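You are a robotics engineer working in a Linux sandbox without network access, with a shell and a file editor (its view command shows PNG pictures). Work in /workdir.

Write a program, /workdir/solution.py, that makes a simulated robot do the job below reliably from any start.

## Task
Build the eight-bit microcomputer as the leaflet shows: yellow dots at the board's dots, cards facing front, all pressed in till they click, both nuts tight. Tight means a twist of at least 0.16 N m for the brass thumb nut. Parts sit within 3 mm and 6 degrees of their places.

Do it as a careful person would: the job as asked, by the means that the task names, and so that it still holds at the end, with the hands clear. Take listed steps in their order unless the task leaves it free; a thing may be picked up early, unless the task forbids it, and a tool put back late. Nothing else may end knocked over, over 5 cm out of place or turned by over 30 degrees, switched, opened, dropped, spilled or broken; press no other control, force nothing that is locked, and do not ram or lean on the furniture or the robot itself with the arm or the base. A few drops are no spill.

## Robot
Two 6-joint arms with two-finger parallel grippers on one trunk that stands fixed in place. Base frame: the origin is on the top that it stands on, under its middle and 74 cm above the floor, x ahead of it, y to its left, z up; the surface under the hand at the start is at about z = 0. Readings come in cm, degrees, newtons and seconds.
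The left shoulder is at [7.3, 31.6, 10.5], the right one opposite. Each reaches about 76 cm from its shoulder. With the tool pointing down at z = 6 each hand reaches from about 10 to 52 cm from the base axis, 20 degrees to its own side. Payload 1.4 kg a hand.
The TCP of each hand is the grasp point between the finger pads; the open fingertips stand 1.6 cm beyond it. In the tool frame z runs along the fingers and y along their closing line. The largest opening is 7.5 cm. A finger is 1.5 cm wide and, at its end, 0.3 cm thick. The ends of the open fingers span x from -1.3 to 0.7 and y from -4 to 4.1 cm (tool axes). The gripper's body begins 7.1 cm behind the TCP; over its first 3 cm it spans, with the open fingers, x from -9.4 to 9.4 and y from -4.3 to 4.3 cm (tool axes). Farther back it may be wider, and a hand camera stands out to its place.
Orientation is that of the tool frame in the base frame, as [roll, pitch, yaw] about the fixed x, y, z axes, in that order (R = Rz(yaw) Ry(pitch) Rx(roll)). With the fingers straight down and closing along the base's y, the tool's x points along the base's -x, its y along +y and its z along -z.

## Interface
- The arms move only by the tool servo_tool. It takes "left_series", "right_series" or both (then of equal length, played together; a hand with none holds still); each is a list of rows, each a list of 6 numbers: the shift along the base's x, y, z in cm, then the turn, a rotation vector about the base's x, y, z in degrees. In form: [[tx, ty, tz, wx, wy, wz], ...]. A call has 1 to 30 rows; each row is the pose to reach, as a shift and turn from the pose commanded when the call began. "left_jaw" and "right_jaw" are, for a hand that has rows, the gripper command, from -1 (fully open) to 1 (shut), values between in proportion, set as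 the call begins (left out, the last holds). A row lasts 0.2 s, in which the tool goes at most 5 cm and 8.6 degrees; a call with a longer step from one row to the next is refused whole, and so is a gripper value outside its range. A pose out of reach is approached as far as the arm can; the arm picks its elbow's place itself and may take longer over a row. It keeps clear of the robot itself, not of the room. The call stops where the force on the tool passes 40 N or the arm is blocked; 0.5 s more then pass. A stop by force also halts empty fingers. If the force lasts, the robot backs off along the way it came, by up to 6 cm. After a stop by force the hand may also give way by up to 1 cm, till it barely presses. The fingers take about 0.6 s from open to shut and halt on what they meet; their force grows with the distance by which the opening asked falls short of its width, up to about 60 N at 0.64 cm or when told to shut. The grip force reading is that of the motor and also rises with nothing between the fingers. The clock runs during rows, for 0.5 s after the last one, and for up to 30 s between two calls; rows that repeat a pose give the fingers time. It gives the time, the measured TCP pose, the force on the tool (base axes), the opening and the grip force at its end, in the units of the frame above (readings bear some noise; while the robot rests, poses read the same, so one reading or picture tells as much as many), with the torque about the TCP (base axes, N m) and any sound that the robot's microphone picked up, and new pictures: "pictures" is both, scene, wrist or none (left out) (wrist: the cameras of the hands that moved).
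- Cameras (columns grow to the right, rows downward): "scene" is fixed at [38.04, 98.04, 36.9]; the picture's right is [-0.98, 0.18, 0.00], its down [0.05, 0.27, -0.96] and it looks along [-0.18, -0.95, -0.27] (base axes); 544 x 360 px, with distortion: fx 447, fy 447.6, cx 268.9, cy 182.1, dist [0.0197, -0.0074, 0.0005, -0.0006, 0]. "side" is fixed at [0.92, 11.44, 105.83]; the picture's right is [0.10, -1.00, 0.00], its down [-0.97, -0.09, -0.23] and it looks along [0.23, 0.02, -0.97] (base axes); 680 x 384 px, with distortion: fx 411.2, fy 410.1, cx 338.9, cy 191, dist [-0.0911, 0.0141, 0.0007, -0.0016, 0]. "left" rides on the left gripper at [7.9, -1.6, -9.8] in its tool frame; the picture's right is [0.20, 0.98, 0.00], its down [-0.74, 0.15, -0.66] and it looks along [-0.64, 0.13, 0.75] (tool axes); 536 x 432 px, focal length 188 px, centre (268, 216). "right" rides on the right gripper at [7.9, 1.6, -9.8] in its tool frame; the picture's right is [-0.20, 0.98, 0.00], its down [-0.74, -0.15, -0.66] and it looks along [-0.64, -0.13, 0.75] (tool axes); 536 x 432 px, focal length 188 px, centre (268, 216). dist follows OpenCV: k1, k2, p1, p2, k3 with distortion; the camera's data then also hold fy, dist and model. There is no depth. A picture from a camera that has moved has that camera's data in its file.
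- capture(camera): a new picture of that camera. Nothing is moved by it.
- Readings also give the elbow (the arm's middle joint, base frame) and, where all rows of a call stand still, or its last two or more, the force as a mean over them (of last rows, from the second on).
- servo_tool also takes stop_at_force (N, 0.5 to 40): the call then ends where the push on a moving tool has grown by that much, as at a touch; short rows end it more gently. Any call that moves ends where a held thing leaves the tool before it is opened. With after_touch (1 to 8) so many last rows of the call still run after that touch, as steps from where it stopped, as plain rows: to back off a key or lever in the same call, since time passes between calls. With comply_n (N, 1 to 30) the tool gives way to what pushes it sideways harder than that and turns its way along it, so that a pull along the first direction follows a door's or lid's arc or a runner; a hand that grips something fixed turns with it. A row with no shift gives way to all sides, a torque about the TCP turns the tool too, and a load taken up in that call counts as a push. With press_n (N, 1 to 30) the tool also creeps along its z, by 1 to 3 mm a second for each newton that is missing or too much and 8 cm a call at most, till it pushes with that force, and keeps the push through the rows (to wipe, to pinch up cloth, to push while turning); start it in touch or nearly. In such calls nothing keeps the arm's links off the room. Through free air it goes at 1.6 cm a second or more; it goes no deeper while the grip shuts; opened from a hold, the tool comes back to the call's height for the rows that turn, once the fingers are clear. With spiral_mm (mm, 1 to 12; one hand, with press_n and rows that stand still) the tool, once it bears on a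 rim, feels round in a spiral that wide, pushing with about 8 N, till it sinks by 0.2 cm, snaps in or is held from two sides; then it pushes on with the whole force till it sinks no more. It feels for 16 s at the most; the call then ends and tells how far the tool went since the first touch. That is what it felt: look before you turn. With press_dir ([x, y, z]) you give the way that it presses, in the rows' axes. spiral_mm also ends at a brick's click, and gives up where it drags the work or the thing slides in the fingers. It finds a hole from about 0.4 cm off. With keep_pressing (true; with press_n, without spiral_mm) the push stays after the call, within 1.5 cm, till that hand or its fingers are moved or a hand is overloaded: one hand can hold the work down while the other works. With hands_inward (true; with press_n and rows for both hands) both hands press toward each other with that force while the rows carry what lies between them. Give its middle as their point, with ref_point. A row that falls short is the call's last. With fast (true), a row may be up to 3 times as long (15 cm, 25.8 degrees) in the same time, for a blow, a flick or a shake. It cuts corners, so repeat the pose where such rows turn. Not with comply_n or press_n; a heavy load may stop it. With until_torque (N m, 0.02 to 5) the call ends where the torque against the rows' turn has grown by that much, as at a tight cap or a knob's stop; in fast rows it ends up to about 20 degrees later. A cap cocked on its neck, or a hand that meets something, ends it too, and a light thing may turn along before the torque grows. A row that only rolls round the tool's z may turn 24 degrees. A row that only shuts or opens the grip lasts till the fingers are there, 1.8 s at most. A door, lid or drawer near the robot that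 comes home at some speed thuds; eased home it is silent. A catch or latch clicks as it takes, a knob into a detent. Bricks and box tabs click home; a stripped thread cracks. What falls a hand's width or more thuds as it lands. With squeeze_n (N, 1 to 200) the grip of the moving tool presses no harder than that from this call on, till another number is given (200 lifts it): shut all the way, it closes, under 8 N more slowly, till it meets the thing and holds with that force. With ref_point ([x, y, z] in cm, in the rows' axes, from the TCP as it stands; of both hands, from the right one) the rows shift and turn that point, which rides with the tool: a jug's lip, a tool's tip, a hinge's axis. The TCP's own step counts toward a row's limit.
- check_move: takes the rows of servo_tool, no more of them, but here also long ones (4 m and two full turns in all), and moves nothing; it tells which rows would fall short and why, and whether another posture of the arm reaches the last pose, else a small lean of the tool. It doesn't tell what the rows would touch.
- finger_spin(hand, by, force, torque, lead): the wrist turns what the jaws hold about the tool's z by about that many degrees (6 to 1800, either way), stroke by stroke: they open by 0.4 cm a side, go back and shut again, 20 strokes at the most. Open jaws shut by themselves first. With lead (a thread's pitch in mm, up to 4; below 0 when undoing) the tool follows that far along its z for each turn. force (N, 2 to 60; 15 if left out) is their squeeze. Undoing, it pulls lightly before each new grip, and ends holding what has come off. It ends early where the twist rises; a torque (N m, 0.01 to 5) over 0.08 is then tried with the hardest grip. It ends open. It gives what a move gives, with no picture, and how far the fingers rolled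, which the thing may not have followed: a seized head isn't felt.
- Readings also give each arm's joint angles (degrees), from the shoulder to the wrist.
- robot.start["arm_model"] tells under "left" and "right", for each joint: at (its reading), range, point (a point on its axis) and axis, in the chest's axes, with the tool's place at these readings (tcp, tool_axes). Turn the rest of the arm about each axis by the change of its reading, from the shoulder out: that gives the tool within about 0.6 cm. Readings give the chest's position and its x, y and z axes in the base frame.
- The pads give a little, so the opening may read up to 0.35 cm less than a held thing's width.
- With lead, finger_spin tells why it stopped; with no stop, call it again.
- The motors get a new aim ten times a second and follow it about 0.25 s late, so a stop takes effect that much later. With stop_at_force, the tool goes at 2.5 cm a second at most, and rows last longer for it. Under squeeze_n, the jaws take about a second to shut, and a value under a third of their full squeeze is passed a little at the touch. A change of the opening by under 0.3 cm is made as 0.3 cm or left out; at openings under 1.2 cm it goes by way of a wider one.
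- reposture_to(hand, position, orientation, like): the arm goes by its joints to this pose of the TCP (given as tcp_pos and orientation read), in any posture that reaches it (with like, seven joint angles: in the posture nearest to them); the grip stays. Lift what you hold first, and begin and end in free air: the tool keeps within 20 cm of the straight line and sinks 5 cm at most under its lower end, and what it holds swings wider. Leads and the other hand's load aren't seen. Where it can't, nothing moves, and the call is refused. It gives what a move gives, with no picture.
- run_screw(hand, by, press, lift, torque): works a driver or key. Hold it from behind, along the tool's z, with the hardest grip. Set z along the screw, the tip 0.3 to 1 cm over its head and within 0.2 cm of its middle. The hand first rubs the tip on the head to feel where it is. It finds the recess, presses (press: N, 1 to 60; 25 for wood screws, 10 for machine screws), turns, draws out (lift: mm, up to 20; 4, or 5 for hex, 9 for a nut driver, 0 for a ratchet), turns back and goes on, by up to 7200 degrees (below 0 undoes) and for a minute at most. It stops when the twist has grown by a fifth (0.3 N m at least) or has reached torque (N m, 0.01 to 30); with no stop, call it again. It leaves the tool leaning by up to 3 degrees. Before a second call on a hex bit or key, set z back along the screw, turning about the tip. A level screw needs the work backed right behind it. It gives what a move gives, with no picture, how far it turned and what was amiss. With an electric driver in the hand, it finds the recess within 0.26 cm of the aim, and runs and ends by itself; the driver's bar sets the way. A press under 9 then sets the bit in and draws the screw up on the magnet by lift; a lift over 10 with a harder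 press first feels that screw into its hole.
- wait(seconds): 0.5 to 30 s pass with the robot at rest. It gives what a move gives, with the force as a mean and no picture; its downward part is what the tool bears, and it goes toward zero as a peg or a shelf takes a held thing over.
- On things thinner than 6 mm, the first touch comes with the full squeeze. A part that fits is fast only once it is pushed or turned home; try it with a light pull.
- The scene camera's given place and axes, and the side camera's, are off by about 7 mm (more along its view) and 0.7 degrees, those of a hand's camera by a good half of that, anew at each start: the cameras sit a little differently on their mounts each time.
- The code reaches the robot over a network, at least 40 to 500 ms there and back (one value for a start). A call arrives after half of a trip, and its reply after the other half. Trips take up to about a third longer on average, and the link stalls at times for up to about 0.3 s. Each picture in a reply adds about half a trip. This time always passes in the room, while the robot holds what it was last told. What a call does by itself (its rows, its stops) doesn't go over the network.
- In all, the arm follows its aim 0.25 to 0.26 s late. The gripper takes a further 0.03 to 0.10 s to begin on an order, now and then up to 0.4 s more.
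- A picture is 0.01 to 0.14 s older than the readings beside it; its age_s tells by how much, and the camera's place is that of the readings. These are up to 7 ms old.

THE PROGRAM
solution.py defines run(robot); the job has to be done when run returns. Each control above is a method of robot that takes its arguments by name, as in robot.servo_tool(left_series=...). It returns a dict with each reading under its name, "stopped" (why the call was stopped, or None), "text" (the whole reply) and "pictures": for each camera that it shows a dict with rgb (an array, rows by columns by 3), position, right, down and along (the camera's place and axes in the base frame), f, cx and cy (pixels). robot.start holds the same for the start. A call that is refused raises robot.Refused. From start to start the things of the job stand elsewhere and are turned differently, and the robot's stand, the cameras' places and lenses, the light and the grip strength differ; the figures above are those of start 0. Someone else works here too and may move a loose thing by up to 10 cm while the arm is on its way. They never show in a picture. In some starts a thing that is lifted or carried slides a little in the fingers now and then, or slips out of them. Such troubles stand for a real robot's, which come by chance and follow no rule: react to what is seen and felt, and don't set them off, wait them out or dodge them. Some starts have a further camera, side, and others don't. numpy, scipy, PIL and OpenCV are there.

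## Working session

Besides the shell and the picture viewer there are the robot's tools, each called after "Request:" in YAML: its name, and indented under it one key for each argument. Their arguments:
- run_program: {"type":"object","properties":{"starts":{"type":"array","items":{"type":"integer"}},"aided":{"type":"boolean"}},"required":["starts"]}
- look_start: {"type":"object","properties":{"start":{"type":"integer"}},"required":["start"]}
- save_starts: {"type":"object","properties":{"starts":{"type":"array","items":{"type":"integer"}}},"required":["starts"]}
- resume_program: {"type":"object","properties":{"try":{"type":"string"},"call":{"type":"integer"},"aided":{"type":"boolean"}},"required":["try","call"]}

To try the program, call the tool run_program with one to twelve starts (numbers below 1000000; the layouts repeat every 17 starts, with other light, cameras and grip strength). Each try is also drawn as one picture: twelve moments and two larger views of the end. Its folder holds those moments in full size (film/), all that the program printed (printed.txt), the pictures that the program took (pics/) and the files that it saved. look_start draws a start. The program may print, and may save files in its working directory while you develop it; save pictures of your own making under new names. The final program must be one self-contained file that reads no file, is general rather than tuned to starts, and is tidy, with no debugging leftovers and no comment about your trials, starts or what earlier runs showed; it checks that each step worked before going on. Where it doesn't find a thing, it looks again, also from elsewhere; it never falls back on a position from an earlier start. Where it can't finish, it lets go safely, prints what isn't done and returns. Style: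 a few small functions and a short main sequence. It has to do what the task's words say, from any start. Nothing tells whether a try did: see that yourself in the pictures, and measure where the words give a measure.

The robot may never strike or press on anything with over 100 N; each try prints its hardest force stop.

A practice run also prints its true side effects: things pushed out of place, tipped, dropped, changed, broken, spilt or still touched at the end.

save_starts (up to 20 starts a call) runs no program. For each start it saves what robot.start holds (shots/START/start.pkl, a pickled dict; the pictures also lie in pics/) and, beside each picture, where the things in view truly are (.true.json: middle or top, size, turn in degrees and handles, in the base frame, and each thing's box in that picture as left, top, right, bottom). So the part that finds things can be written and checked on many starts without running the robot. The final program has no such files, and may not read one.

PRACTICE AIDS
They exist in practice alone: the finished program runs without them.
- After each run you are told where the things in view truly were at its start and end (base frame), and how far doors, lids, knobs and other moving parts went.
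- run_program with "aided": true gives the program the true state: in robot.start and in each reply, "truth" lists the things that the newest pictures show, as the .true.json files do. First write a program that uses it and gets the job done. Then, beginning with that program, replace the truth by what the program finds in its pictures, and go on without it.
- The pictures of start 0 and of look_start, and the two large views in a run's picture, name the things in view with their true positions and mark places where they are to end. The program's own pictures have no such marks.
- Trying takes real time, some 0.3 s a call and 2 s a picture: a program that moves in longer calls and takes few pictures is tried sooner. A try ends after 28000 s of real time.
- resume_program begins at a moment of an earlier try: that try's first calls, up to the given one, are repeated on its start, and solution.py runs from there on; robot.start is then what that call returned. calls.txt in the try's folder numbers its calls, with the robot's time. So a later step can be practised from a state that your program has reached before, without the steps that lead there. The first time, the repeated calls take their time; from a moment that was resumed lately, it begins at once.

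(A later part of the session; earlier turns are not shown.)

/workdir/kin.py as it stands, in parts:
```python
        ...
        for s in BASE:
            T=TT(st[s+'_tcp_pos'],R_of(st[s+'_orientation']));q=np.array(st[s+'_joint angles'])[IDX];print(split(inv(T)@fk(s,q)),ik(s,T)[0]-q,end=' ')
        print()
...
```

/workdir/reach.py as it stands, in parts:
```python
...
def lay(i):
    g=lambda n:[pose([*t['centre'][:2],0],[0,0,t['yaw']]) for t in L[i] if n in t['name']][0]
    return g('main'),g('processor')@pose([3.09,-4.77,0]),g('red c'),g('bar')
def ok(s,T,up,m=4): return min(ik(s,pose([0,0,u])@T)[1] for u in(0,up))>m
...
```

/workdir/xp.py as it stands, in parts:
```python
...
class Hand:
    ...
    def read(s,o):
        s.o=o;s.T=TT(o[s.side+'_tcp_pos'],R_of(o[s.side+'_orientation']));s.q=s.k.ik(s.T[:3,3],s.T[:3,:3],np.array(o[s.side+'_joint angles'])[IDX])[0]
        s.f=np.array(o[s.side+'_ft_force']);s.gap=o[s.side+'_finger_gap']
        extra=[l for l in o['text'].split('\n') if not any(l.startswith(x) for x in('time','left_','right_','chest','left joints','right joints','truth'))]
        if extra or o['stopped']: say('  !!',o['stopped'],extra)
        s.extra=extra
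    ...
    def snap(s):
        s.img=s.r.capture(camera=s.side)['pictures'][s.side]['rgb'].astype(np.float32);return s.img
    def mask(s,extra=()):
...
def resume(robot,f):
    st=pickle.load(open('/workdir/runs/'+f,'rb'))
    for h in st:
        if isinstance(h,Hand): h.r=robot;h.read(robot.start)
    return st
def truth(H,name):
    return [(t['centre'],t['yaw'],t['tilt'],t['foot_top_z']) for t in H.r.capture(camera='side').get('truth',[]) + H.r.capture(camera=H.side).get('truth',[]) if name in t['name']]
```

View /workdir/v/a.png

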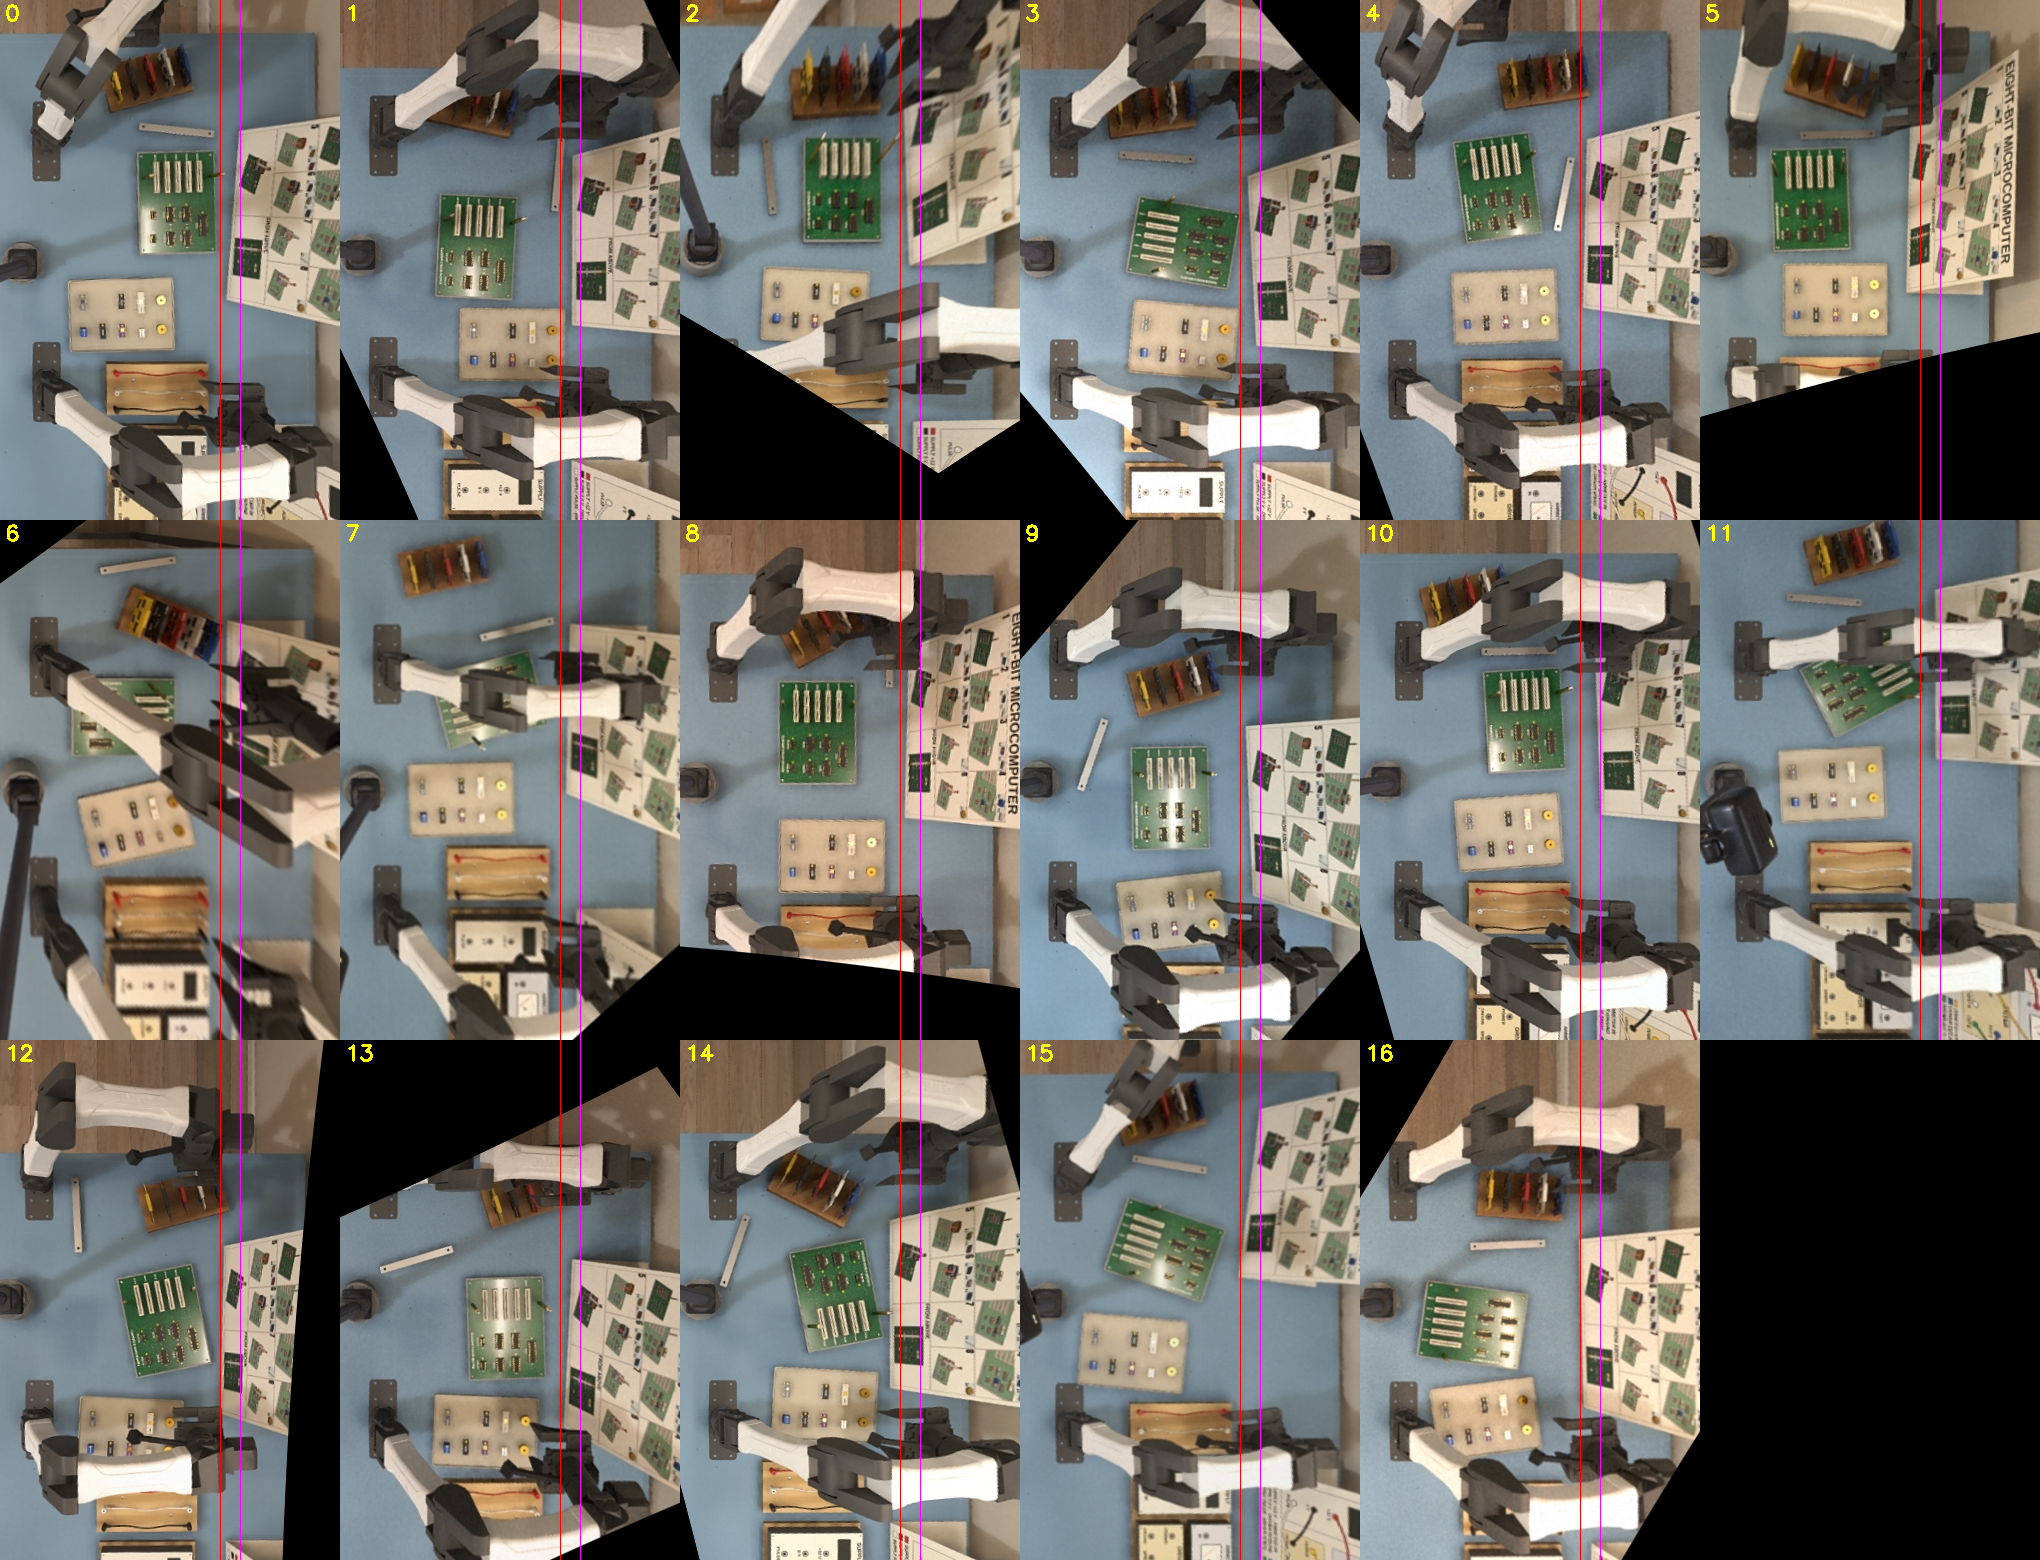

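```bash
mkdir -p /workdir/src; cd /workdir; cat > src/a_geo.py <<'E'
"""Builds the eight-bit microcomputer: seven chips, five cards, the hold-down bar and two nuts.

The arms' readings are too coarse for the fits, so each hand's camera matches solid models of the
kit to its pictures and steers the held part against the board in the same picture.
Lengths are in cm, angles in degrees, forces in N; poses are 4 x 4 matrices.
"""
import cv2
import numpy as np
from numpy.linalg import inv, norm
from scipy.spatial.transform import Rotation


class Setback(Exception):
    """A step did not work out."""


# ---------------------------------------------------------------- poses and solids

def pose(shift=(0, 0, 0), turn=(0, 0, 0)):
    T = np.eye(4)
    T[:3, :3] = cv2.Rodrigues(np.radians(np.array(turn, float)))[0]
    T[:3, 3] = shift
    return T


def flat(x, y, yaw=0, z=0):
    return pose([x, y, z], [0, 0, yaw])


def up(height):
    return pose([0, 0, height])


def split(T):
    """Shift and rotation vector of a pose."""
    return np.r_[T[:3, 3], Rotation.from_matrix(T[:3, :3]).as_rotvec(degrees=True)]


def yaw_of(T):
    return np.degrees(np.arctan2(T[1, 0], T[0, 0]))


def apply(T, points):
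    return np.asarray(points, float) @ T[:3, :3].T + T[:3, 3]


def unit(v):
    return v / (norm(v, axis=-1, keepdims=True) + 1e-9)


def grid(*axes):
    return np.stack(np.meshgrid(*axes, indexing="ij"), -1).reshape(-1, len(axes)).astype(float)


def prism(ring, low, high, colour):
    """A convex solid: its lower ring of corners, its upper one and its colour."""
    return np.c_[ring, np.full(len(ring), low)], np.c_[ring, np.full(len(ring), high)], colour


def box(x, y, length, width, low, high, colour=(0, 0, 0)):
    ring = np.array([[-1, -1], [1, -1], [1, 1], [-1, 1]]) * [length / 2, width / 2]
    return prism(ring + [x, y], low, high, colour)


def disc(x, y, radius, low, high, colour, sides=10, twist=0):
    angle = np.radians(np.arange(sides) * 360 / sides + twist)
    ring = np.c_[np.cos(angle), np.sin(angle)] * radius * (1 + 3.3 / sides ** 2)
    return prism(ring + [x, y], low, high, colour)


def moved(solids, T):
    return [(apply(T, low), apply(T, high), colour) for low, high, colour in solids]


E
cat > src/b_vision.py <<'E'
# ---------------------------------------------------------------- matching models to pictures

FOCAL, CENTRE, FREE_ROWS = 187.5, np.array([268.0, 216.0]), 262
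WIDE, NARROW = (8, 6, 4, 4, 3, 3, 2, 2, 1.5, 1, 1), (3, 2, 2, 1.5, 1, 1)


def pixels(points):
    return points[..., :2] / np.maximum(points[..., 2:], 0.5) * FOCAL + CENTRE


def sample(image, uv):
    return cv2.remap(image, uv.astype(np.float32), None, cv2.INTER_LINEAR, borderMode=cv2.BORDER_REPLICATE)


class Model:
    """Convex solids with points along their edges."""

    def __init__(self, solids, step):
        planes, self.first, rows = [], [], []
        for k, (low, high, _) in enumerate(solids):
            low2, high2 = np.roll(low, -1, 0), np.roll(high, -1, 0)
            top = unit(np.cross(low[1] - low[0], low[2] - low[1]))
            side = unit(np.cross(low2 - low, high - low))
            self.first.append(len(planes))
            planes += [np.r_[n, n @ p] for n, p in zip([top, -top, *side], [high[0], low[0], *low])]
            for i in range(len(low)):
                for a, b, *faces in ((high[i], high2[i], top, side[i]), (low[i], low2[i], -top, side[i]),
                                     (low[i], high[i], side[i - 1], side[i])):
                    count = max(1, int(norm(b - a) / step)) if norm(b - a) > 0.06 else 0
                    rows += [np.r_[a + (b - a) * (j + 1) / (count + 1), unit(b - a), faces[0], faces[1], k]
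                             for j in range(count)]
        rows = np.array(rows)
        self.points, self.tangents, self.face1, self.face2 = np.split(rows[:, :12], 4, 1)
        self.owner, self.planes = rows[:, 12].astype(int), np.array(planes)
        self.colours = np.array([colour for _, _, colour in solids], float)

    def cast(self, eye, rays):
        """The solid that each ray meets first, and how far along it."""
        slope = rays @ self.planes[:, :3].T
        slope[np.abs(slope) < 1e-9] = 1e-9
        t = (self.planes[:, 3] - self.planes[:, :3] @ eye) / slope
        near = np.maximum.reduceat(np.where(slope < 0, t, -1e9), self.first, 1)
        far = np.minimum.reduceat(np.where(slope > 0, t, 1e9), self.first, 1)
        near[(near > far) | (near < 0)] = np.inf
        return near.argmin(1), near.min(1)

    def edges(self, T, ground, hidden):
        """The edge points in view, the way outward at each, and the step in colour across it."""
        eye, seen = inv(T)[:3, 3], apply(T, self.points)
        rays, uv = self.points - eye, pixels(seen)
        front1, front2 = (self.face1 * rays).sum(1) < 0, (self.face2 * rays).sum(1) < 0
        fold = front1 & front2 & (self.face1[:, 2] > 0.9)
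        i = np.flatnonzero(((front1 != front2) | fold) & (seen[:, 2] > 3) & (np.abs(uv - CENTRE) < CENTRE - 3).all(1)
                           & (sample(hidden, uv[None])[0] == 0))
        out = unit(np.cross(rays[i], self.tangents[i]))
        out *= np.sign((out * (self.face2[i] + np.where(fold[i, None], -1, 1) * self.face1[i])).sum(1))[:, None]
        pixel = out * seen[i, 2:] / FOCAL
        inner, depth = self.cast(eye, rays[i] - 0.1 * pixel)
        outer, behind = self.cast(eye, rays[i] + 0.7 * pixel)
        own = self.colours[self.owner[i]]
        step = own - np.where(np.isfinite(behind)[:, None], self.colours[outer], ground)
        step = np.where(fold[i, None], 0.28 * own, step)
        keep = (inner == self.owner[i]) & np.isfinite(depth) & (behind > 0.97) & (norm(step, axis=1) > 25)
        return self.points[i[keep]], out[keep], unit(step[keep])


def nearest_edges(image, T, points, out, step, reach):
    """Where the picture shows each edge point, the edge's normal there, and how plain it is."""
    seen = apply(T, points)
    uv = pixels(seen)
    across = unit(np.cross(seen, np.cross(out @ T[:3, :3].T, seen)))
    along = unit(pixels(seen + 0.01 * np.cross(unit(seen), across)) - uv)
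    normal = along[:, ::-1] * [1, -1]
    normal *= np.sign((normal * (pixels(seen + 0.01 * across) - uv)).sum(1))[:, None]
    s = np.arange(-2 * reach - 2, 2 * reach + 2.1, 0.5)
    line = uv[:, None] + s[None, :, None] * normal[:, None]
    profile = sum(sample(image, line + k * along[:, None]) for k in (-1, 0, 1)) / 3
    slope = ((profile[:, :-2] - profile[:, 2:]) * step[:, None]).sum(2)
    slope, s = (slope[:, :-2] + 2 * slope[:, 1:-1] + slope[:, 2:]) / 4, s[2:-2]
    peak = (slope[:, 1:-1] >= slope[:, :-2]) & (slope[:, 1:-1] > slope[:, 2:])
    score = peak * np.sqrt(np.clip(slope[:, 1:-1], 0, 60)) * np.exp(-0.5 * (s[1:-1] / reach) ** 2)
    best = score.argmax(1) + 1
    left, middle, right = (slope[np.arange(len(best)), best + k] for k in (-1, 0, 1))
    shift = s[best] + 0.25 * np.clip((left - right) / np.minimum(left - 2 * middle + right, -1e-6), -1, 1)
    return uv + shift[:, None] * normal, normal, np.clip((middle - 4) / 16, 0, 1) * (score.max(1) > 0)


def track(image, hidden, model, start, ground, slack, reaches):
    """The model's pose before the camera, within about slack of start, and the share of edges that fit."""
    T, prior = start, np.diag(1 / np.array(slack, float) ** 2)
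    for k, reach in enumerate(reaches):
        if k in (0, len(reaches) // 2, len(reaches) - 1):
            points, out, step = model.edges(T, ground, hidden)
            if len(points) < 12:
                return start, 0
        uv, normal, plain = nearest_edges(image, T, points, out, step, reach)
        for _ in range(4):
            seen = apply(T, points)
            miss = ((uv - pixels(seen)) * normal).sum(1)
            weight = plain / (1 + (miss / (0.45 * reach)) ** 2) ** 2
            pull = np.c_[normal, -(normal * seen[:, :2]).sum(1) / seen[:, 2]] * FOCAL / seen[:, 2:] @ T[:3, :3]
            J = np.c_[pull, np.radians(np.cross(points, pull))]
            change = np.linalg.solve(J.T @ (J * weight[:, None]) + prior,
                                     J.T @ (weight * miss) - prior @ split(inv(start) @ T))
            T = T @ pose(change[:3], change[3:])
    return T, weight.mean()


def aligned(image, hidden, model, T, ground, span):
    """The pose turned about the camera by the shift, up to span pixels, that matches the colours best."""
    uv = grid(np.arange(1.5, FREE_ROWS - 2, 4), np.arange(1.5, 536, 4))[:, ::-1]
    rays = np.c_[(uv - CENTRE) / FOCAL, np.ones(len(uv))]
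    solid, depth = model.cast(inv(T)[:3, 3], rays @ T[:3, :3])
    hit = np.isfinite(depth)
    if not hit.any():
        return T
    drawn = np.where(hit[:, None], model.colours[solid], ground).reshape(-1, 134, 3).astype(np.float32)
    small, free = (cv2.resize(a[:4 * len(drawn)], (134, len(drawn)), interpolation=cv2.INTER_AREA)
                   for a in (image, 1 - hidden.astype(np.float32)))
    small, drawn = (cv2.GaussianBlur(a, (0, 0), 0.8) - cv2.GaussianBlur(a, (0, 0), 4) for a in (small, drawn))
    pad = span // 4
    small = cv2.copyMakeBorder(small * free[..., None], pad, pad, pad, pad, cv2.BORDER_CONSTANT)
    shift = (np.array(cv2.minMaxLoc(cv2.matchTemplate(small, drawn, cv2.TM_CCORR))[3]) - pad) * 4
    middle = rays[hit].mean(0)
    return pose(turn=np.degrees(np.cross(unit(middle), unit(middle + np.r_[shift / FOCAL, 0])))) @ T


E
cat > src/c_kit.py <<'E'
# ---------------------------------------------------------------- the kit, as the leaflet shows it

GREEN, BLACK, CREAM, YELLOW = (45, 110, 50), (48, 40, 38), (225, 210, 178), (220, 182, 45)
STEEL, BRASS, GOLD, WOOD = (170, 160, 150), (130, 105, 25), (175, 133, 50), (135, 90, 50)
TABLE, BEIGE, FINGER = (115, 135, 155), (190, 170, 140), (55, 52, 50)
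PCB_TOP, SOCKET_TOP, SLOT_TOP, SHOULDER, STUD_TOP = 1.48, 1.9, 2.69, 8.0, 9.8
SLOT_X, POST_Y, TRAY_FLOOR, RACK_FLOOR = -6.2, 8.2, 0.4, 0.8
# name, colour, the body's length, width and top; the socket's x, y, length, width and contact row
CHIPS = [("processor", CREAM, 5.2, 1.44, 0.8, 5.8, 6.2, 5.35, 2.05, 0.762),
         ("first memory chip", BLACK, 3.7, 1.42, 0.8, 3.0, 2.2, 3.83, 2.05, 0.762),
         ("second memory chip", BLACK, 3.7, 1.42, 0.8, 8.8, 2.2, 3.83, 2.05, 0.762),
         ("window chip", (120, 110, 105), 3.7, 1.42, 0.8, 3.0, -1.8, 3.83, 2.05, 0.762),
         ("timer", (115, 55, 120), 3.17, 1.42, 0.8, 8.8, -1.8, 3.32, 2.05, 0.762),
         ("clock", STEEL, 2.0, 1.27, 0.9, 3.0, -6.0, 2.06, 1.33, 0.381),
         ("relay", (45, 85, 170), 2.0, 1.5, 1.9, 8.8, -6.0, 2.06, 1.57, 0.508)]
# name, colour, the slot's y
CARDS = [("red card", (150, 30, 25), 5.2), ("yellow card", (200, 155, 15), 2.6), ("blue card", (30, 60, 115), 0),
         ("white card", (195, 180, 155), -2.6), ("black card", (40, 36, 30), -5.2)]
FINGERTIP = np.array([0.07, 0, 1.48])


def hold(height, yaw, tilt):
    """The tool in a part's frame: fingertips at that height, tilted about their closing line."""
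    lift = 0.3 * abs(np.sin(np.radians(tilt)))
    return flat(0, 0, yaw, height + lift) @ pose(turn=[0, 180 + tilt, 0]) @ pose(-FINGERTIP)


class Thing:
    """Something with a shape, whose pose is kept relative to its host: a stand, a hand or the table."""

    def __init__(self, name, solids, colour, step=0.3):
        self.name, self.solids, self.colour, self.step = name, solids, colour, step
        self.model = Model(solids, step)
        self.host = self.local = None
        corners = [np.vstack(solid[:2]) for solid in solids]
        self.lows, self.highs = np.array([c.min(0) for c in corners]), np.array([c.max(0) for c in corners])

    @property
    def pose(self):
        return self.local if self.host is None else self.host.pose @ self.local

    def put(self, T, host=None):
        self.host, self.local = host, T if host is None else inv(host.pose) @ T

    def distance(self, points):
        local = apply(inv(self.pose), points)[:, None]
        return np.maximum(self.lows - local, local - self.highs).max(2).min(1)


class Part(Thing):
    """A thing to be fitted: its seat on the board, how deep it goes in and how it is held."""

    def __init__(self, name, kind, solids, seat, depth, width, height, yaws, turns=(0,)):
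        super().__init__(name, solids, solids[0][2], 0.12 if kind in ("chip", "nut") else 0.2)
        self.kind, self.seat, self.depth, self.width, self.height = kind, seat, depth, width, height
        self.yaws, self.turns, self.top, self.done = yaws, turns, self.highs[:, 2].max(), False


def make_board():
    solids = [box(0, 0, 25.6, 19.2, 1.2, 1.24, STEEL), box(0, 0, 24.55, 18.35, 1.24, PCB_TOP, GREEN)]
    solids += [box(SLOT_X, y, 7.65, 1.21, PCB_TOP, SLOT_TOP, CREAM) for _, _, y in CARDS]
    for *_, x, y, length, width, row in CHIPS:
        solids += [box(x, y, length, width, PCB_TOP, SOCKET_TOP, BLACK),
                   disc(x - length / 2 - 0.51, y, 0.255, PCB_TOP, PCB_TOP + 0.01, YELLOW, 8)]
        solids += [box(x, y + s * row, length - 0.31, 0.38, SOCKET_TOP, SOCKET_TOP + 0.01, GOLD) for s in (-1, 1)]
    for y in (POST_Y, -POST_Y):
        solids += [disc(SLOT_X, y, 0.42, PCB_TOP, SHOULDER, BRASS, 6, 30),
                   disc(SLOT_X, y, 0.2, SHOULDER, STUD_TOP, STEEL, 8)]
    return Thing("board", solids, GREEN)


def make_tray():
    solids = [box(0, 0, 17.8, 25.8, 0, TRAY_FLOOR, BEIGE)]
    for s in (-1, 1):
        solids += [box(s * 8.75, 0, 0.3, 25.8, TRAY_FLOOR, 0.95, BEIGE), box(0, s * 12.75, 17.2, 0.3, TRAY_FLOOR, 0.95, BEIGE)]
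    return Thing("tray", solids, BEIGE)


def make_parts():
    """The parts in the leaflet's order. A part's frame stands at the middle of its underside."""
    parts = []
    for name, colour, length, width, top, x, y, *_ in CHIPS:
        solids = [box(0, 0, length, width, 0.4, top, colour), disc(0.33 - length / 2, 0, 0.25, top, top + 0.01, YELLOW)]
        if name in ("processor", "timer"):
            solids.append(box(-0.2, 0, 1, 0.95, top, top + 0.03, GOLD))
        parts.append(Part(name, "chip", solids, flat(x, y, 0, SOCKET_TOP - 0.4), 0.4, length,
                          max(0.42, top - 0.9), (90, -90)))
    for name, colour, y in CARDS:
        solids = [box(0, 0, 9.2, 0.16, 0.8, 6.1, colour), box(0, 0, 4.2, 0.8, 5.2, 6.2, np.multiply(colour, 1.1)),
                  box(0, 0, 6.4, 0.16, 0, 0.8, GOLD)]
        parts.append(Part(name, "card", solids, flat(SLOT_X, y, 0, SLOT_TOP - 0.8), 0.8, 0.8, 4.9, (0, 180)))
    solids = [box(0, 0, 1.8, 18.6, 0, 1, (200, 195, 185))] + [disc(0, y, 0.4, 1, 1.01, BLACK) for y in (POST_Y, -POST_Y)]
    parts.append(Part("bar", "bar", solids, flat(SLOT_X, 0, 0, SHOULDER), 1.8, 1.8, 0.3, (90, -90), (0, 180)))
    for name, y in (("back nut", POST_Y), ("front nut", -POST_Y)):
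        solids = [disc(0, 0, 1.17, 0.5, 1.3, (175, 125, 25), 16), disc(0, 0, 0.25, 1.3, 1.31, BLACK, 8)]
        around = range(0, 360, 15)
        parts.append(Part(name, "nut", solids, flat(SLOT_X, y, 0, SHOULDER + 1), 0.8, 2.34, 0.45, around, around))
    return parts


E
cat > src/d_arm.py <<'E'
# ---------------------------------------------------------------- the arms

SHOULDERS = {"left": np.array([6, 30, 10.5]), "right": np.array([6, -30, 10.5])}
MOUNTS = {"left": pose([7.9, -1.6, -9.8], [-34.37, -27.97, 74.67]),
          "right": pose([7.9, 1.6, -9.8], [-29.58, -36.22, 96.78])}
LINKS = np.array([[2, 0, 0], [0, 0, 26.4], [-6, 0, 24.5], [0, 0, 7.4], [0, 0, 0], [4.4, 16.63, 0]])
AXES, FLANGE = np.eye(3)[[2, 1, 1, 1, 0, 1]], pose(turn=[-90, 0, 0])
LOWEST, HIGHEST = np.array([-140, -88, 2, -88, 2, -118]), np.array([140, 118, 175, 88, 178, 118])
# How far a joint trails its command by friction, either way, and by weight; its stiffness in N cm a degree.
FRICTION, DROOP = np.array([0.48, 1.35, 0.85, 0.7, 0.65, 0.8]), np.array([0, 0, -0.5, -0.15, 0, 0])
STIFFNESS = np.radians([8000, 8000, 8000, 1000, 1000, 1000])


def chain(side, q):
    """The frames of the six joints and of the tool."""
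    frames = [pose(SHOULDERS[side])]
    for axis, link, angle in zip(AXES, LINKS, q):
        frames.append(frames[-1] @ pose(turn=axis * angle) @ pose(link))
    return frames[:6] + [frames[6] @ FLANGE]


def joints_for(side, T):
    """The joint angles for tool poses, and how far they stay inside their limits."""
    wrist = T[..., :3, :] @ [-4.4, 0, -16.63, 1] - SHOULDERS[side]
    swing = np.arctan2(wrist[..., 1], wrist[..., 0])
    back = Rotation.from_rotvec(-swing.reshape(-1, 1) * AXES[0]).as_matrix().reshape(*swing.shape, 3, 3)
    M = back @ T[..., :3, :3] @ FLANGE[:3, :3].T
    pitch = np.arctan2(-M[..., 0, 1], -M[..., 2, 1]) + np.pi
    r, z = norm(wrist[..., :2], axis=-1) - 2 - 7.4 * np.sin(pitch), wrist[..., 2] - 7.4 * np.cos(pitch)
    upper, fore = 26.4, np.hypot(6, 24.5)
    bend = np.arccos(np.clip((r * r + z * z - upper ** 2 - fore ** 2) / (2 * upper * fore), -1, 1))
    shoulder = np.arctan2(r, z) - np.arctan2(fore * np.sin(bend), upper + fore * np.cos(bend))
    elbow = bend + np.arctan2(6, 24.5)
    q = np.degrees(np.stack([swing, shoulder, elbow, pitch - shoulder - elbow, np.arccos(np.clip(M[..., 1, 1], -1, 1)),
                             np.arctan2(M[..., 1, 0], -M[..., 1, 2])], -1))
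    return q, np.minimum(np.minimum(q - LOWEST, HIGHEST - q).min(-1), (np.degrees(bend) - 14) / 3)


def levers(side, q, point):
    """Each joint's torque for a downward unit force at a point of the tool."""
    *joints, tool = chain(side, q)
    return np.array([-np.cross(T[:3, :3] @ axis, apply(tool, point) - T[:3, 3])[2] for T, axis in zip(joints, AXES)])


def fingers(gap, bulk=0.0):
    def ring(s, x0, x1, y0, y1, z):
        return np.array([[x, s * (gap / 2 + y), z] for x, y in ((x0, y0), (x1, y0), (x1, y1), (x0, y1))])[::s]
    return [(ring(s, -4.5, 0.61 + bulk / 5, 0.18, 1.31 + bulk, -3), ring(s, -0.56, 0.71, -0.02, 0.2, 1.48), FINGER)
            for s in (1, -1)]


class Arm:
    """One arm with its camera. Its q and pose are the readings, set right by the errors learnt so far."""

    def __init__(self, robot, side):
        self.robot, self.side, self.mount = robot, side, MOUNTS[side]
        self.errors, self.bias = np.zeros(10), np.zeros(6)
        self.held, self.clicks = None, 0
        self.note(robot.start)
        self.aim = self.read

    def note(self, reply):
        T = pose(reply[self.side + "_tcp_pos"])
        T[:3, :3] = Rotation.from_euler("xyz", reply[self.side + "_orientation"], degrees=True).as_matrix()
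        self.read, self.gap = joints_for(self.side, T)[0], reply[self.side + "_finger_gap"]
        self.clicks += "snap" in reply["text"] or "click" in reply["text"]

    def skew(self, q, errors):
        """True joint angles less their readings: offsets, and sag under the hand's weight."""
        return errors[:6] + np.r_[0, errors[6:], 0] * levers(self.side, q, [-4.4, 0, -13]) / 30

    @property
    def q(self):
        return self.read + self.skew(self.read, self.errors)

    @property
    def pose(self):
        return chain(self.side, self.q)[-1]

    @property
    def camera(self):
        return self.pose @ self.mount

    def reading(self, q):
        return q - self.skew(q - self.skew(q, self.errors), self.errors)

    def solve(self, T):
        """The joint readings at which the tool truly has this pose, and their room to the limits."""
        q = self.reading(joints_for(self.side, T)[0])
        return q, min(np.minimum(q - LOWEST, HIGHEST - q).min(), joints_for(self.side, T)[1] + 6)

    def play(self, aims, gap=None, **options):
        """Commands these joint readings, one to a row."""
        if gap is not None:
            options[self.side + "_jaw"] = 1 - gap / 3.75
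        aims = np.clip(aims, LOWEST + 0.3, HIGHEST - 0.3)
        for first in range(0, len(aims), 24):
            now, rows = chain(self.side, self.aim)[-1], []
            for self.aim in aims[first:first + 24]:
                T = chain(self.side, self.aim)[-1]
                rows.append(np.r_[T[:3, 3] - now[:3, 3], split(T @ inv(now))[3:]].tolist())
            reply = self.robot.servo_tool(**{self.side + "_series": rows}, **options)
            self.note(reply)
            if reply["stopped"]:
                self.aim = self.read
                raise Setback("the %s arm was stopped: %s" % (self.side, reply["stopped"]))

    def resync(self):
        """Makes the commanded pose known again; for free air only."""
        T = chain(self.side, self.read)[-1]
        self.aim, self.bias = self.read, np.zeros(6)
        self.note(self.robot.reposture_to(hand=self.side, position=T[:3, 3].tolist(), orientation=Rotation.from_matrix(
            T[:3, :3]).as_euler("xyz", degrees=True).tolist()))

    def between(self, a, b, pace):
        A, B = chain(self.side, a)[-1], chain(self.side, b)[-1]
        count = int(max(norm(B[:3, 3] - A[:3, 3]) * 1.2 / pace, np.abs(b - a).max() / pace / 1.5,
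                        norm(split(B @ inv(A))[3:]) / pace / 1.5)) + 1
        return list(np.linspace(a, b, count + 1)[1:])

    def follow(self, path, pace=3, **options):
        """Moves through joint readings, with the command ahead of each joint by its friction."""
        last, lead, aims = self.read, self.aim - self.read - DROOP, [self.aim]
        for goal in path:
            for q in self.between(last, goal, pace):
                lead = np.clip(lead + 10 * (q - last), -FRICTION, FRICTION)
                aims += self.between(aims[-1], q + DROOP + lead, 3.6)
                last = q
        self.play(aims[1:] + aims[-1:], **options)

    def go(self, T, pace=1.5, **options):
        """Moves the tool along a straight line."""
        start = self.pose
        step = split(inv(start) @ T)
        count = int(max(norm(step[:3]), norm(step[3:]) / 3) / pace) + 1
        self.follow([self.solve(start @ pose(step[:3] * k / count, step[3:] * k / count))[0]
                     for k in range(1, count + 1)], pace, **options)

    def downward(self, T):
        return self.solve(up(-0.5) @ T)[0] - self.solve(up(0.5) @ T)[0]

    def settle(self, T, point, within):
        """Brings a point of the tool exactly to its place at T, by short run-ups from above."""
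        goal, down = self.solve(T)[0], self.downward(T)
        way = np.where(down < 0, -1, 1)
        for attempt in range(10):
            miss = apply(self.pose, point) - apply(T, point)
            if attempt and norm(miss * [1, 1, 0.4]) < within * (1 + attempt / 10) and norm(split(inv(T) @ self.pose)[3:]) < 1:
                break
            if attempt:
                self.bias = np.clip(self.bias + (goal - self.read) / min(attempt, 2), -3, 3)
            end = goal + DROOP + way * FRICTION + self.bias
            back = end - way * (2 * FRICTION + 0.7) - 0.3 * down
            self.play(self.between(self.aim, back, 2) + list(np.linspace(back, end, 5)) + [end])

    def lower(self, depth):
        """Goes on straight down from a settled pose; what it meets is pressed only lightly."""
        end = self.aim + self.solve(up(-depth) @ self.pose)[0] - self.read
        self.play(list(np.linspace(self.aim, end, int(depth / 0.25) + 2)[1:]) + [end])

    def push(self, force, point=FINGERTIP):
        """Presses straight down on what the tool touches, with nothing to the sides; 0 lets the arm go slack."""
        torque = force * levers(self.side, self.q, point)
        end = self.read + DROOP + torque / STIFFNESS + (force > 0) * np.clip(self.downward(self.pose) * 5, -1, 1) * FRICTION
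        self.play(self.between(self.aim, end, 0.7) + [end])

    def jaws(self, gap, squeeze=200):
        self.play([self.aim] * (7 if gap == 0 else 4), gap, squeeze_n=squeeze)

    def snap(self):
        self.image = self.robot.capture(camera=self.side)["pictures"][self.side]["rgb"].astype(np.float32)

    def hidden(self, solids=()):
        """The pixels that the hand, and these solids in its frame, cover."""
        mask = np.zeros((432, 536), np.uint8)
        mask[FREE_ROWS:] = 1
        for low, high, _ in moved(fingers(self.gap, 0.5) + list(solids), inv(self.mount)):
            cv2.fillConvexPoly(mask, cv2.convexHull(pixels(np.vstack([low, high])).round().astype(np.int32)), 1)
        return cv2.dilate(mask, np.ones((5, 5), np.uint8))

    def find_fingers(self, image):
        """Learns how the camera sits on its mount from where it shows the fingers."""
        model, mask = Model(fingers(self.gap), 0.15), np.zeros((432, 536), np.uint8)
        start = aligned(image, mask, model, inv(MOUNTS[self.side]), (130, 130, 130), 16)
        start = pose(apply(start, [0, 0, 0]) - inv(MOUNTS[self.side])[:3, 3]) @ inv(MOUNTS[self.side])
        T, quality = track(image, mask, model, start, (130, 130, 130), (0.3, 0.3, 0.3, 0.05, 0.05, 0.05), WIDE)
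        self.mount = inv(T)
        return quality


E
cat > src/e_bench.py <<'E'
# ---------------------------------------------------------------- the bench: where things are, and ways between them

HAND = np.vstack([grid(np.linspace(-9.4, 9.4, 9), np.linspace(-4.3, 4.3, 5), [-7.1, -10]),
                  grid([-9.4, -4.4, 1], [-6, 6], [-11, -15]), grid([10.5], [-3, 3], [-9, -12])])


class Bench:
    """The arms and the things of the job."""

    def __init__(self, robot):
        self.arms = [Arm(robot, side) for side in SHOULDERS]
        self.board, self.tray = make_board(), make_tray()
        self.rack = Thing("rack", [box(0, 0, 11.2, 21.2, 0, 1.6, WOOD)], WOOD)
        self.stands, self.parts = [self.board, self.tray, self.rack], make_parts()
        self.robot_body = Thing("robot", [box(0, 0, 9, 9, 0, 100)] + [box(6, y, 9, 9, 0, 16) for y in (30, -30)]
                                + [box(6, y, 8, 22, 0, 1) for y in (26, -26)], BLACK, 50)
        self.robot_body.put(pose())
        # A Kalman filter's state: ten errors of each arm, then x, y and yaw of each stand.
        self.state = np.zeros(29)
        self.spread = np.diag(np.array(([2.5] * 6 + [1, 1, 3, 3]) * 2 + [30] * 9) ** 2.0)

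    def learn(self, arm, stand, seen):
        """Refines an arm's errors from a stand, which lies flat on the table, as its camera saw it."""
        a, s = 10 * self.arms.index(arm) + np.arange(10), 20 + 3 * self.stands.index(stand) + np.arange(3)

        def miss(state):
            tool = chain(arm.side, arm.read + arm.skew(arm.read, state[a]))[-1]
            return split(inv(tool) @ flat(*state[s]) @ inv(arm.mount @ seen))

        T = arm.camera @ seen
        self.spread[s, s] += [0.003, 0.003, 0.02]
        for _ in range(2):
            J = np.zeros((6, 29))
            for k in np.r_[a, s]:
                J[:, k] = (miss(self.state + 0.01 * np.eye(29)[k]) - miss(self.state)) / 0.01
            total = J @ self.spread @ J.T + np.diag([0.2, 0.2, 0.2, 0.6, 0.6, 0.6]) ** 2
            error = miss(self.state)
            if error @ inv(total) @ error < 40 and self.spread[s[0], s[0]] < 100:
                break
            self.state[s], self.spread[s], self.spread[:, s] = [*T[:2, 3], yaw_of(T)], 0, 0
            self.spread[s, s] = 99
        else:
            return
        gain = self.spread @ J.T @ inv(total)
        self.state -= gain @ error
        self.spread -= gain @ J @ self.spread
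        for k, each in enumerate(self.arms):
            each.errors = self.state[10 * k:10 * k + 10]

    def scene(self, stand):
        """A stand's model with the parts on it."""
        solids = [s for part in self.parts if part.host is stand for s in moved(part.solids, part.local)]
        return Model(stand.solids + solids, stand.step)

    def see_stand(self, arm, stand, span=0):
        """Fits a stand to the arm's picture; span is how many pixels off it may be."""
        model, T = self.scene(stand), inv(arm.camera) @ stand.pose
        hidden = arm.hidden(moved(arm.held.solids, arm.held.local) if arm.held else [])
        if span:
            T = aligned(arm.image, hidden, model, T, TABLE, span)
        T, quality = track(arm.image, hidden, model, T, TABLE, (3, 3, 3, 5, 5, 5), WIDE if span else WIDE[3:])
        if quality > 0.25:
            if span:
                self.learn(arm, stand, T)
            stand.put(arm.camera @ T)
        return quality > 0.25

    def see_part(self, arm, part, slack, ground, reaches=NARROW):
        T, quality = track(arm.image, arm.hidden(), part.model, inv(arm.camera) @ part.pose, ground, slack, reaches)
        if quality > 0.2:
            part.put(arm.camera @ T, part.host)
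        return quality

    def clearance(self, arm, q, gap, skip=None):
        """How far the hand, and what it holds, would stay from everything else at these joint readings."""
        tool = chain(arm.side, q + arm.skew(q, arm.errors))[-1]
        tips = [low + (high - low) * k for low, high, _ in fingers(gap) for k in (-0.5, 0, 0.35, 0.7, 1)]
        load = [apply(arm.held.local, arm.held.model.points[::5])] if arm.held else []
        points = apply(tool, np.vstack([HAND] + tips + load))
        things = [t for t in self.stands + self.parts + [self.robot_body]
                  if t.local is not None and t is not arm.held and t is not skip]
        before_leaflet = (52 + 0.5 * points[:, 2] - points[:, 0])[points[:, 2] > 3]
        return min(points[:, 2].min(), before_leaflet.min(), *(t.distance(points).min() for t in things))

    def rise(self, arm, q, level):
        """A way straight up till the lowest point is at that level, leaning the hand where the wrist ends."""
        tool = chain(arm.side, q + arm.skew(q, arm.errors))[-1]
        foot = (tool @ arm.held.local)[:3, 3] if arm.held else apply(tool, FINGERTIP)
        axis, path, lean = apply(flat(0, 0, q[0]), [0, 1, 0]), [q], 0
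        for height in np.linspace(0, level - foot[2], int(max(level - foot[2], 0) / 1.5) + 2)[1:] * (level > foot[2]):
            for lean in sorted(np.arange(-60, 61, 2), key=lambda a: abs(a - lean)):
                q, room = arm.solve(up(height) @ pose(foot, axis * lean) @ pose(-foot) @ tool)
                if room > 1.5:
                    path.append(q)
                    break
        return path

    def travel(self, arm, goal, gap=None):
        """Goes to joint readings by the lowest way that is clear."""
        width, ways = max(arm.gap, gap or 0), []
        enough = min(1.5, *(self.clearance(arm, q, width) - 0.3 for q in (arm.read, goal)))
        for level in (0, 4, 6.5, 9.5, 12, 15, 19):
            out, home = self.rise(arm, arm.read, level), self.rise(arm, goal, level)[::-1]
            path = out[1:] + arm.between(out[-1], home[0], 2) + home[1:]
            ways.append((min(self.clearance(arm, q, width) for q in path), path))
            if ways[-1][0] >= enough:
                break
        room, path = max(ways, key=lambda way: way[0])
        if room < min(enough, 0.3):
            raise Setback("no clear way for the %s arm" % arm.side)
        arm.follow(path, gap=gap)


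E
cat > build.sh <<'E'
#!/bin/sh
cd /workdir; cat src/*.py > prog.py
E
chmod +x build.sh; ./build.sh
cat > dev.py <<'E'
import sys,pickle,time,os
sys.path.insert(0,'/workdir')
import prog
from prog import *
np.set_printoptions(precision=2,suppress=True,linewidth=200)
LOG=open('log.txt','w');ROBOT=[None];N=[0];LAST={}
def say(*a): print('[%s]'%getattr(ROBOT[0],'_n',''),*a,file=LOG,flush=True)
def wrap(cls,name):
    def deco(f):
        old=getattr(cls,name)
        setattr(cls,name,lambda *a,**k:f(old,*a,**k));return f
    return deco
@wrap(Arm,'note')
def _(old,s,o):
    old(s,o);ROBOT[0]=s.robot;s.F=np.array(o[s.side+'_ft_force']);s.M=np.array(o[s.side+'_wrist_torque']);s.t=o['time'];s.ff=o[s.side+'_finger_force']
    extra=[l for l in o['text'].split('\n') if not any(l.startswith(x) for x in('time','left_','right_','chest','left joints','right joints','truth'))]
    if (extra or o['stopped']) and o is not s.robot.start: say('  !!',o['stopped'],extra)
    if hasattr(s,'aim'): LAST.setdefault('moves',[]).append((s.side,s.read,s.aim,s.F,s.M))
Arm.__getstate__=lambda s:{k:v for k,v in s.__dict__.items() if k not in('robot',)}
def draw(image,hidden,model,T,ground,z=2,crop=(0,0,536,262)):
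    im=cv2.resize(np.ascontiguousarray(image.astype(np.uint8)[...,::-1]),None,fx=z,fy=z,interpolation=cv2.INTER_CUBIC)
    pts,out,step=model.edges(T,ground,hidden)
    if len(pts):
        uv,n,w=nearest_edges(image,T,pts,out,step,1);r=((uv-pixels(apply(T,pts)))*n).sum(1);w=w/(1+(r/.45)**2)**2
        for p,k in zip((pixels(apply(T,pts))+.5)*z-.5,w): cv2.circle(im,tuple(int(round(a*16)) for a in p),10,(255,255,0) if k>.3 else (0,0,255),-1,cv2.LINE_AA,4)
    return im[crop[1]*z:crop[3]*z,crop[0]*z:crop[2]*z][::-1,::-1]
TRACKS=[]
@wrap(prog,'track')
def _(old,image,hidden,model,start,ground,slack,reaches):
    T,q=old(image,hidden,model,start,ground,slack,reaches);LAST['track']=(image,hidden,model,T,ground);LAST['q']=q;return T,q
def dump(tag,z=2,crop=(0,0,536,262)):
    cv2.imwrite('%03d_%s.jpg'%(getattr(ROBOT[0],'_n',0),tag.replace(' ','_')),draw(*LAST['track'],z=z,crop=crop),[1,92])
@wrap(Bench,'see_stand')
def _(old,s,arm,stand,*a,**k):
    P=stand.pose;r=old(s,arm,stand,*a,**k);say(' see',stand.name,a,'q %.2f'%LAST['q'],split(inv(P)@stand.pose));dump(stand.name)
    LAST.setdefault('views',[]).append(dict(n=arm.robot._n,side=arm.side,read=arm.read,gap=arm.gap,mount=arm.mount,stand=stand.name,T=LAST['track'][3],q=LAST['q'],image=arm.image.astype(np.uint8),hidden=LAST['track'][1]))
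    return r
@wrap(Bench,'see_part')
def _(old,s,arm,part,*a,**k):
    P=part.pose;r=old(s,arm,part,*a,**k);say(' see',part.name,'q %.2f'%LAST['q'],split(inv(P)@part.pose));dump(part.name,3,(130,40,410,240));return r
@wrap(Arm,'settle')
def _(old,s,T,point,*a,**k):
    n=s.robot._n;r=old(s,T,point,*a,**k);say(' settle',s.robot._n-n,apply(s.pose,point)-apply(T,point),split(inv(T)@s.pose)[3:],'bias',s.bias);return r
def save(b,name='state'): pickle.dump(b,open('%s_%d.pkl'%(name,ROBOT[0]._n),'wb'));say('saved')
def finish():
    pickle.dump({k:LAST.get(k) for k in('moves','views')},open('data.pkl','wb'))
def resume(robot,f):
    b=pickle.load(open('/workdir/runs/'+f,'rb'))
    for a in b.arms: a.robot=robot;a.note(robot.start)
    return b
def truth(robot,name,cam='side'):
    return [(t['centre'],t['yaw'],t['tilt'],t['foot_top_z']) for t in robot.capture(camera=cam).get('truth',[]) if name in t['name']]
def cheat(b,lay):
    L=pickle.load(open('/workdir/layouts.pkl','rb'))[lay]
    g=lambda n:[flat(*t['centre'][:2],t['yaw'],t['foot_top_z'][0]) for t in L if n in t['name']]
    b.board.put(g('main')[0]);b.tray.put(g('processor')[0]@flat(3.09,-4.77,0,-.4));b.rack.put(g('red c')[0]@flat(0,.12,0,-.8))
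    src=[g('processor')[0],*g('memory'),g('window')[0],g('timer')[0],g('clock')[0],g('relay')[0]]+[g(c[0].split()[0]+' c')[0]@pose([0,.12,0],[2.3,0,0]) for c in CARDS]+g('bar')+g('nut')
    for p,T in zip(b.parts,src): p.put(T,dict(chip=b.tray,nut=b.tray,card=b.rack,bar=None)[p.kind])
E
cat > solution.py <<'E'
import sys; sys.path.insert(0,'/workdir')
from dev import *
def lookout(arm,az,r=27,z=17):
    return arm.solve(pose(SHOULDERS[arm.side]*[1,1,0],[0,0,az])@pose([r,0,z],[0,170,0]))[0]
def run(robot):
  try:
    b=Bench(robot);cheat(b,4);L,R=b.arms
    for a,s in((R,-1),(L,1)):
        a.resync();a.follow(b.rise(a,a.read,15.5)[1:]);ims=[]
        for az in(-60,-25,10,45):
            q=lookout(a,s*az);a.follow([q]);a.snap();ims.append(a.image);say(a.side,az,a.read)
        q=a.find_fingers(np.mean(ims,0));say('fingers',q,split(inv(MOUNTS[a.side])@a.mount));dump('fingers',3,(130,100,410,262))
    a=L
    for az,st in((25,b.rack),(-25,b.board),(-50,b.board)):
        a.follow([lookout(a,az)]);a.snap();b.see_stand(a,st,48);say(a.errors,b.state[20:])
    card=b.parts[7];G=hold(card.height,0,0)
    b.travel(a,a.solve(up(4)@card.pose@G)[0],2.6);a.snap();b.see_stand(a,b.rack,24);say(a.errors)
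    a.settle(up(1.8)@card.pose@G,FINGERTIP,.15);a.snap();b.see_stand(a,b.rack);b.see_part(a,card,(.2,.1,.03,1,.2,.5),WOOD)
    a.settle(card.pose@G,FINGERTIP,.12);a.snap();b.see_stand(a,b.rack);b.see_part(a,card,(.2,.1,.03,1,.2,.5),WOOD)
    a.push(0);a.jaws(0,60);say('gap',a.gap,a.ff,split(inv(card.pose@G)@a.pose))
    rel=split(inv(card.pose@G)@a.pose);card.put(a.pose@pose([-rel[0],0,-rel[2]],[0,-rel[4],0])@inv(G),a);a.held=card
    a.go(up(2.5)@a.pose);a.snap();b.see_part(a,card,(.3,.1,.1,1.5,1.5,1.5),WOOD)
    goal=lambda:b.board.pose@card.seat
    b.travel(a,a.solve(up(3.3)@goal()@inv(card.local))[0]);a.snap();b.see_stand(a,b.board,24);b.see_part(a,card,(.3,.1,.1,1.5,1.5,1.5),GREEN);say(a.errors)
    a.settle(up(1.4)@goal()@inv(card.local),card.local[:3,3],.06);a.snap();b.see_stand(a,b.board);b.see_part(a,card,(.3,.1,.1,1.5,1.5,1.5),GREEN);say('rel',split(inv(goal())@card.pose))
    save(b)
    a.settle(up(1.4)@goal()@inv(card.local),card.local[:3,3],.06)
    for i in range(7):
        a.lower(.25);say('   ',i,'rel',split(inv(goal())@card.pose),a.F)
    a.snap();b.see_stand(a,b.board);b.see_part(a,card,(.3,.1,.1,1.5,1.5,1.5),GREEN);say('rel',split(inv(goal())@card.pose),truth(robot,'red c','left'))
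    for F in(4,8,12,16,20,24,28):
        a.push(F,card.local[:3,3]);say('  F',F,'rel',split(inv(goal())@card.pose),a.F,a.M)
        if a.clicks: break
    a.snap();b.see_stand(a,b.board);b.see_part(a,card,(.3,.1,.1,1.5,1.5,1.5),GREEN);say('rel',split(inv(goal())@card.pose),truth(robot,'red c','left'))
    a.push(0);a.jaws(2);a.held=None;card.put(goal(),b.board);a.go(up(4)@a.pose);a.snap();b.see_stand(a,b.board);b.see_part(a,card,(.3,.3,.3,1.5,1.5,1.5),GREEN);save(b)
  finally: finish()
E
cd /tmp && python3 -c "
import sys;sys.path.insert(0,'/workdir')
from dev import *
class R: start=pickle.load(open('/workdir/shots/4/start.pkl','rb'));_n=0
b=Bench(R);cheat(b,4);a=b.arms[0];print(a.read,a.pose)
t=time.time();print(b.clearance(a,a.read,7.5),time.time()-t);print(np.array(b.rise(a,a.read,19)),time.time()-t);b.scene(b.board);print(time.time()-t)
for r in(22,27,32): print(a.solve(pose(SHOULDERS[a.side]*[1,1,0],[0,0,0])@pose([r,0,17],[0,170,0])))
"
```

```text
[ 50.75   3.94 103.03  73.84  89.5   50.15] [[-1.   -0.01 -0.02 19.62]
 [-0.01  1.   -0.01 52.24]
 [ 0.02 -0.01 -1.   11.47]
 [ 0.    0.    0.    1.  ]]
7.728198620907944 0.0017287731170654297
[[ 50.75   3.94 103.03  73.84  89.5   50.15]
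 [ 50.75   3.85 100.19  76.76  89.5   50.15]
 [ 50.75   3.91  97.21  79.69  89.5   50.15]
 [ 50.75   4.11  94.06  82.64  89.5   50.15]
 [ 50.75   4.46  90.73  85.61  89.5   50.15]
 [ 50.75   1.13  90.9   84.78  89.5   50.15]
 [ 50.75  -0.14  89.09  85.86  89.5   50.15]
 [ 50.75  -3.2   89.06  84.94  89.5   50.15]] 0.010721206665039062
0.06314897537231445
(array([  0.  ,  -9.98, 102.48,  77.51,  90.  ,   0.  ]), np.float64(10.492542550099657))
(array([ 0.  ,  0.75, 92.66, 76.59, 90.  ,  0.  ]), np.float64(11.411946093344596))
(array([ 0.  , 11.93, 80.17, 77.9 , 90.  ,  0.  ]), np.float64(10.097747880855522))
```

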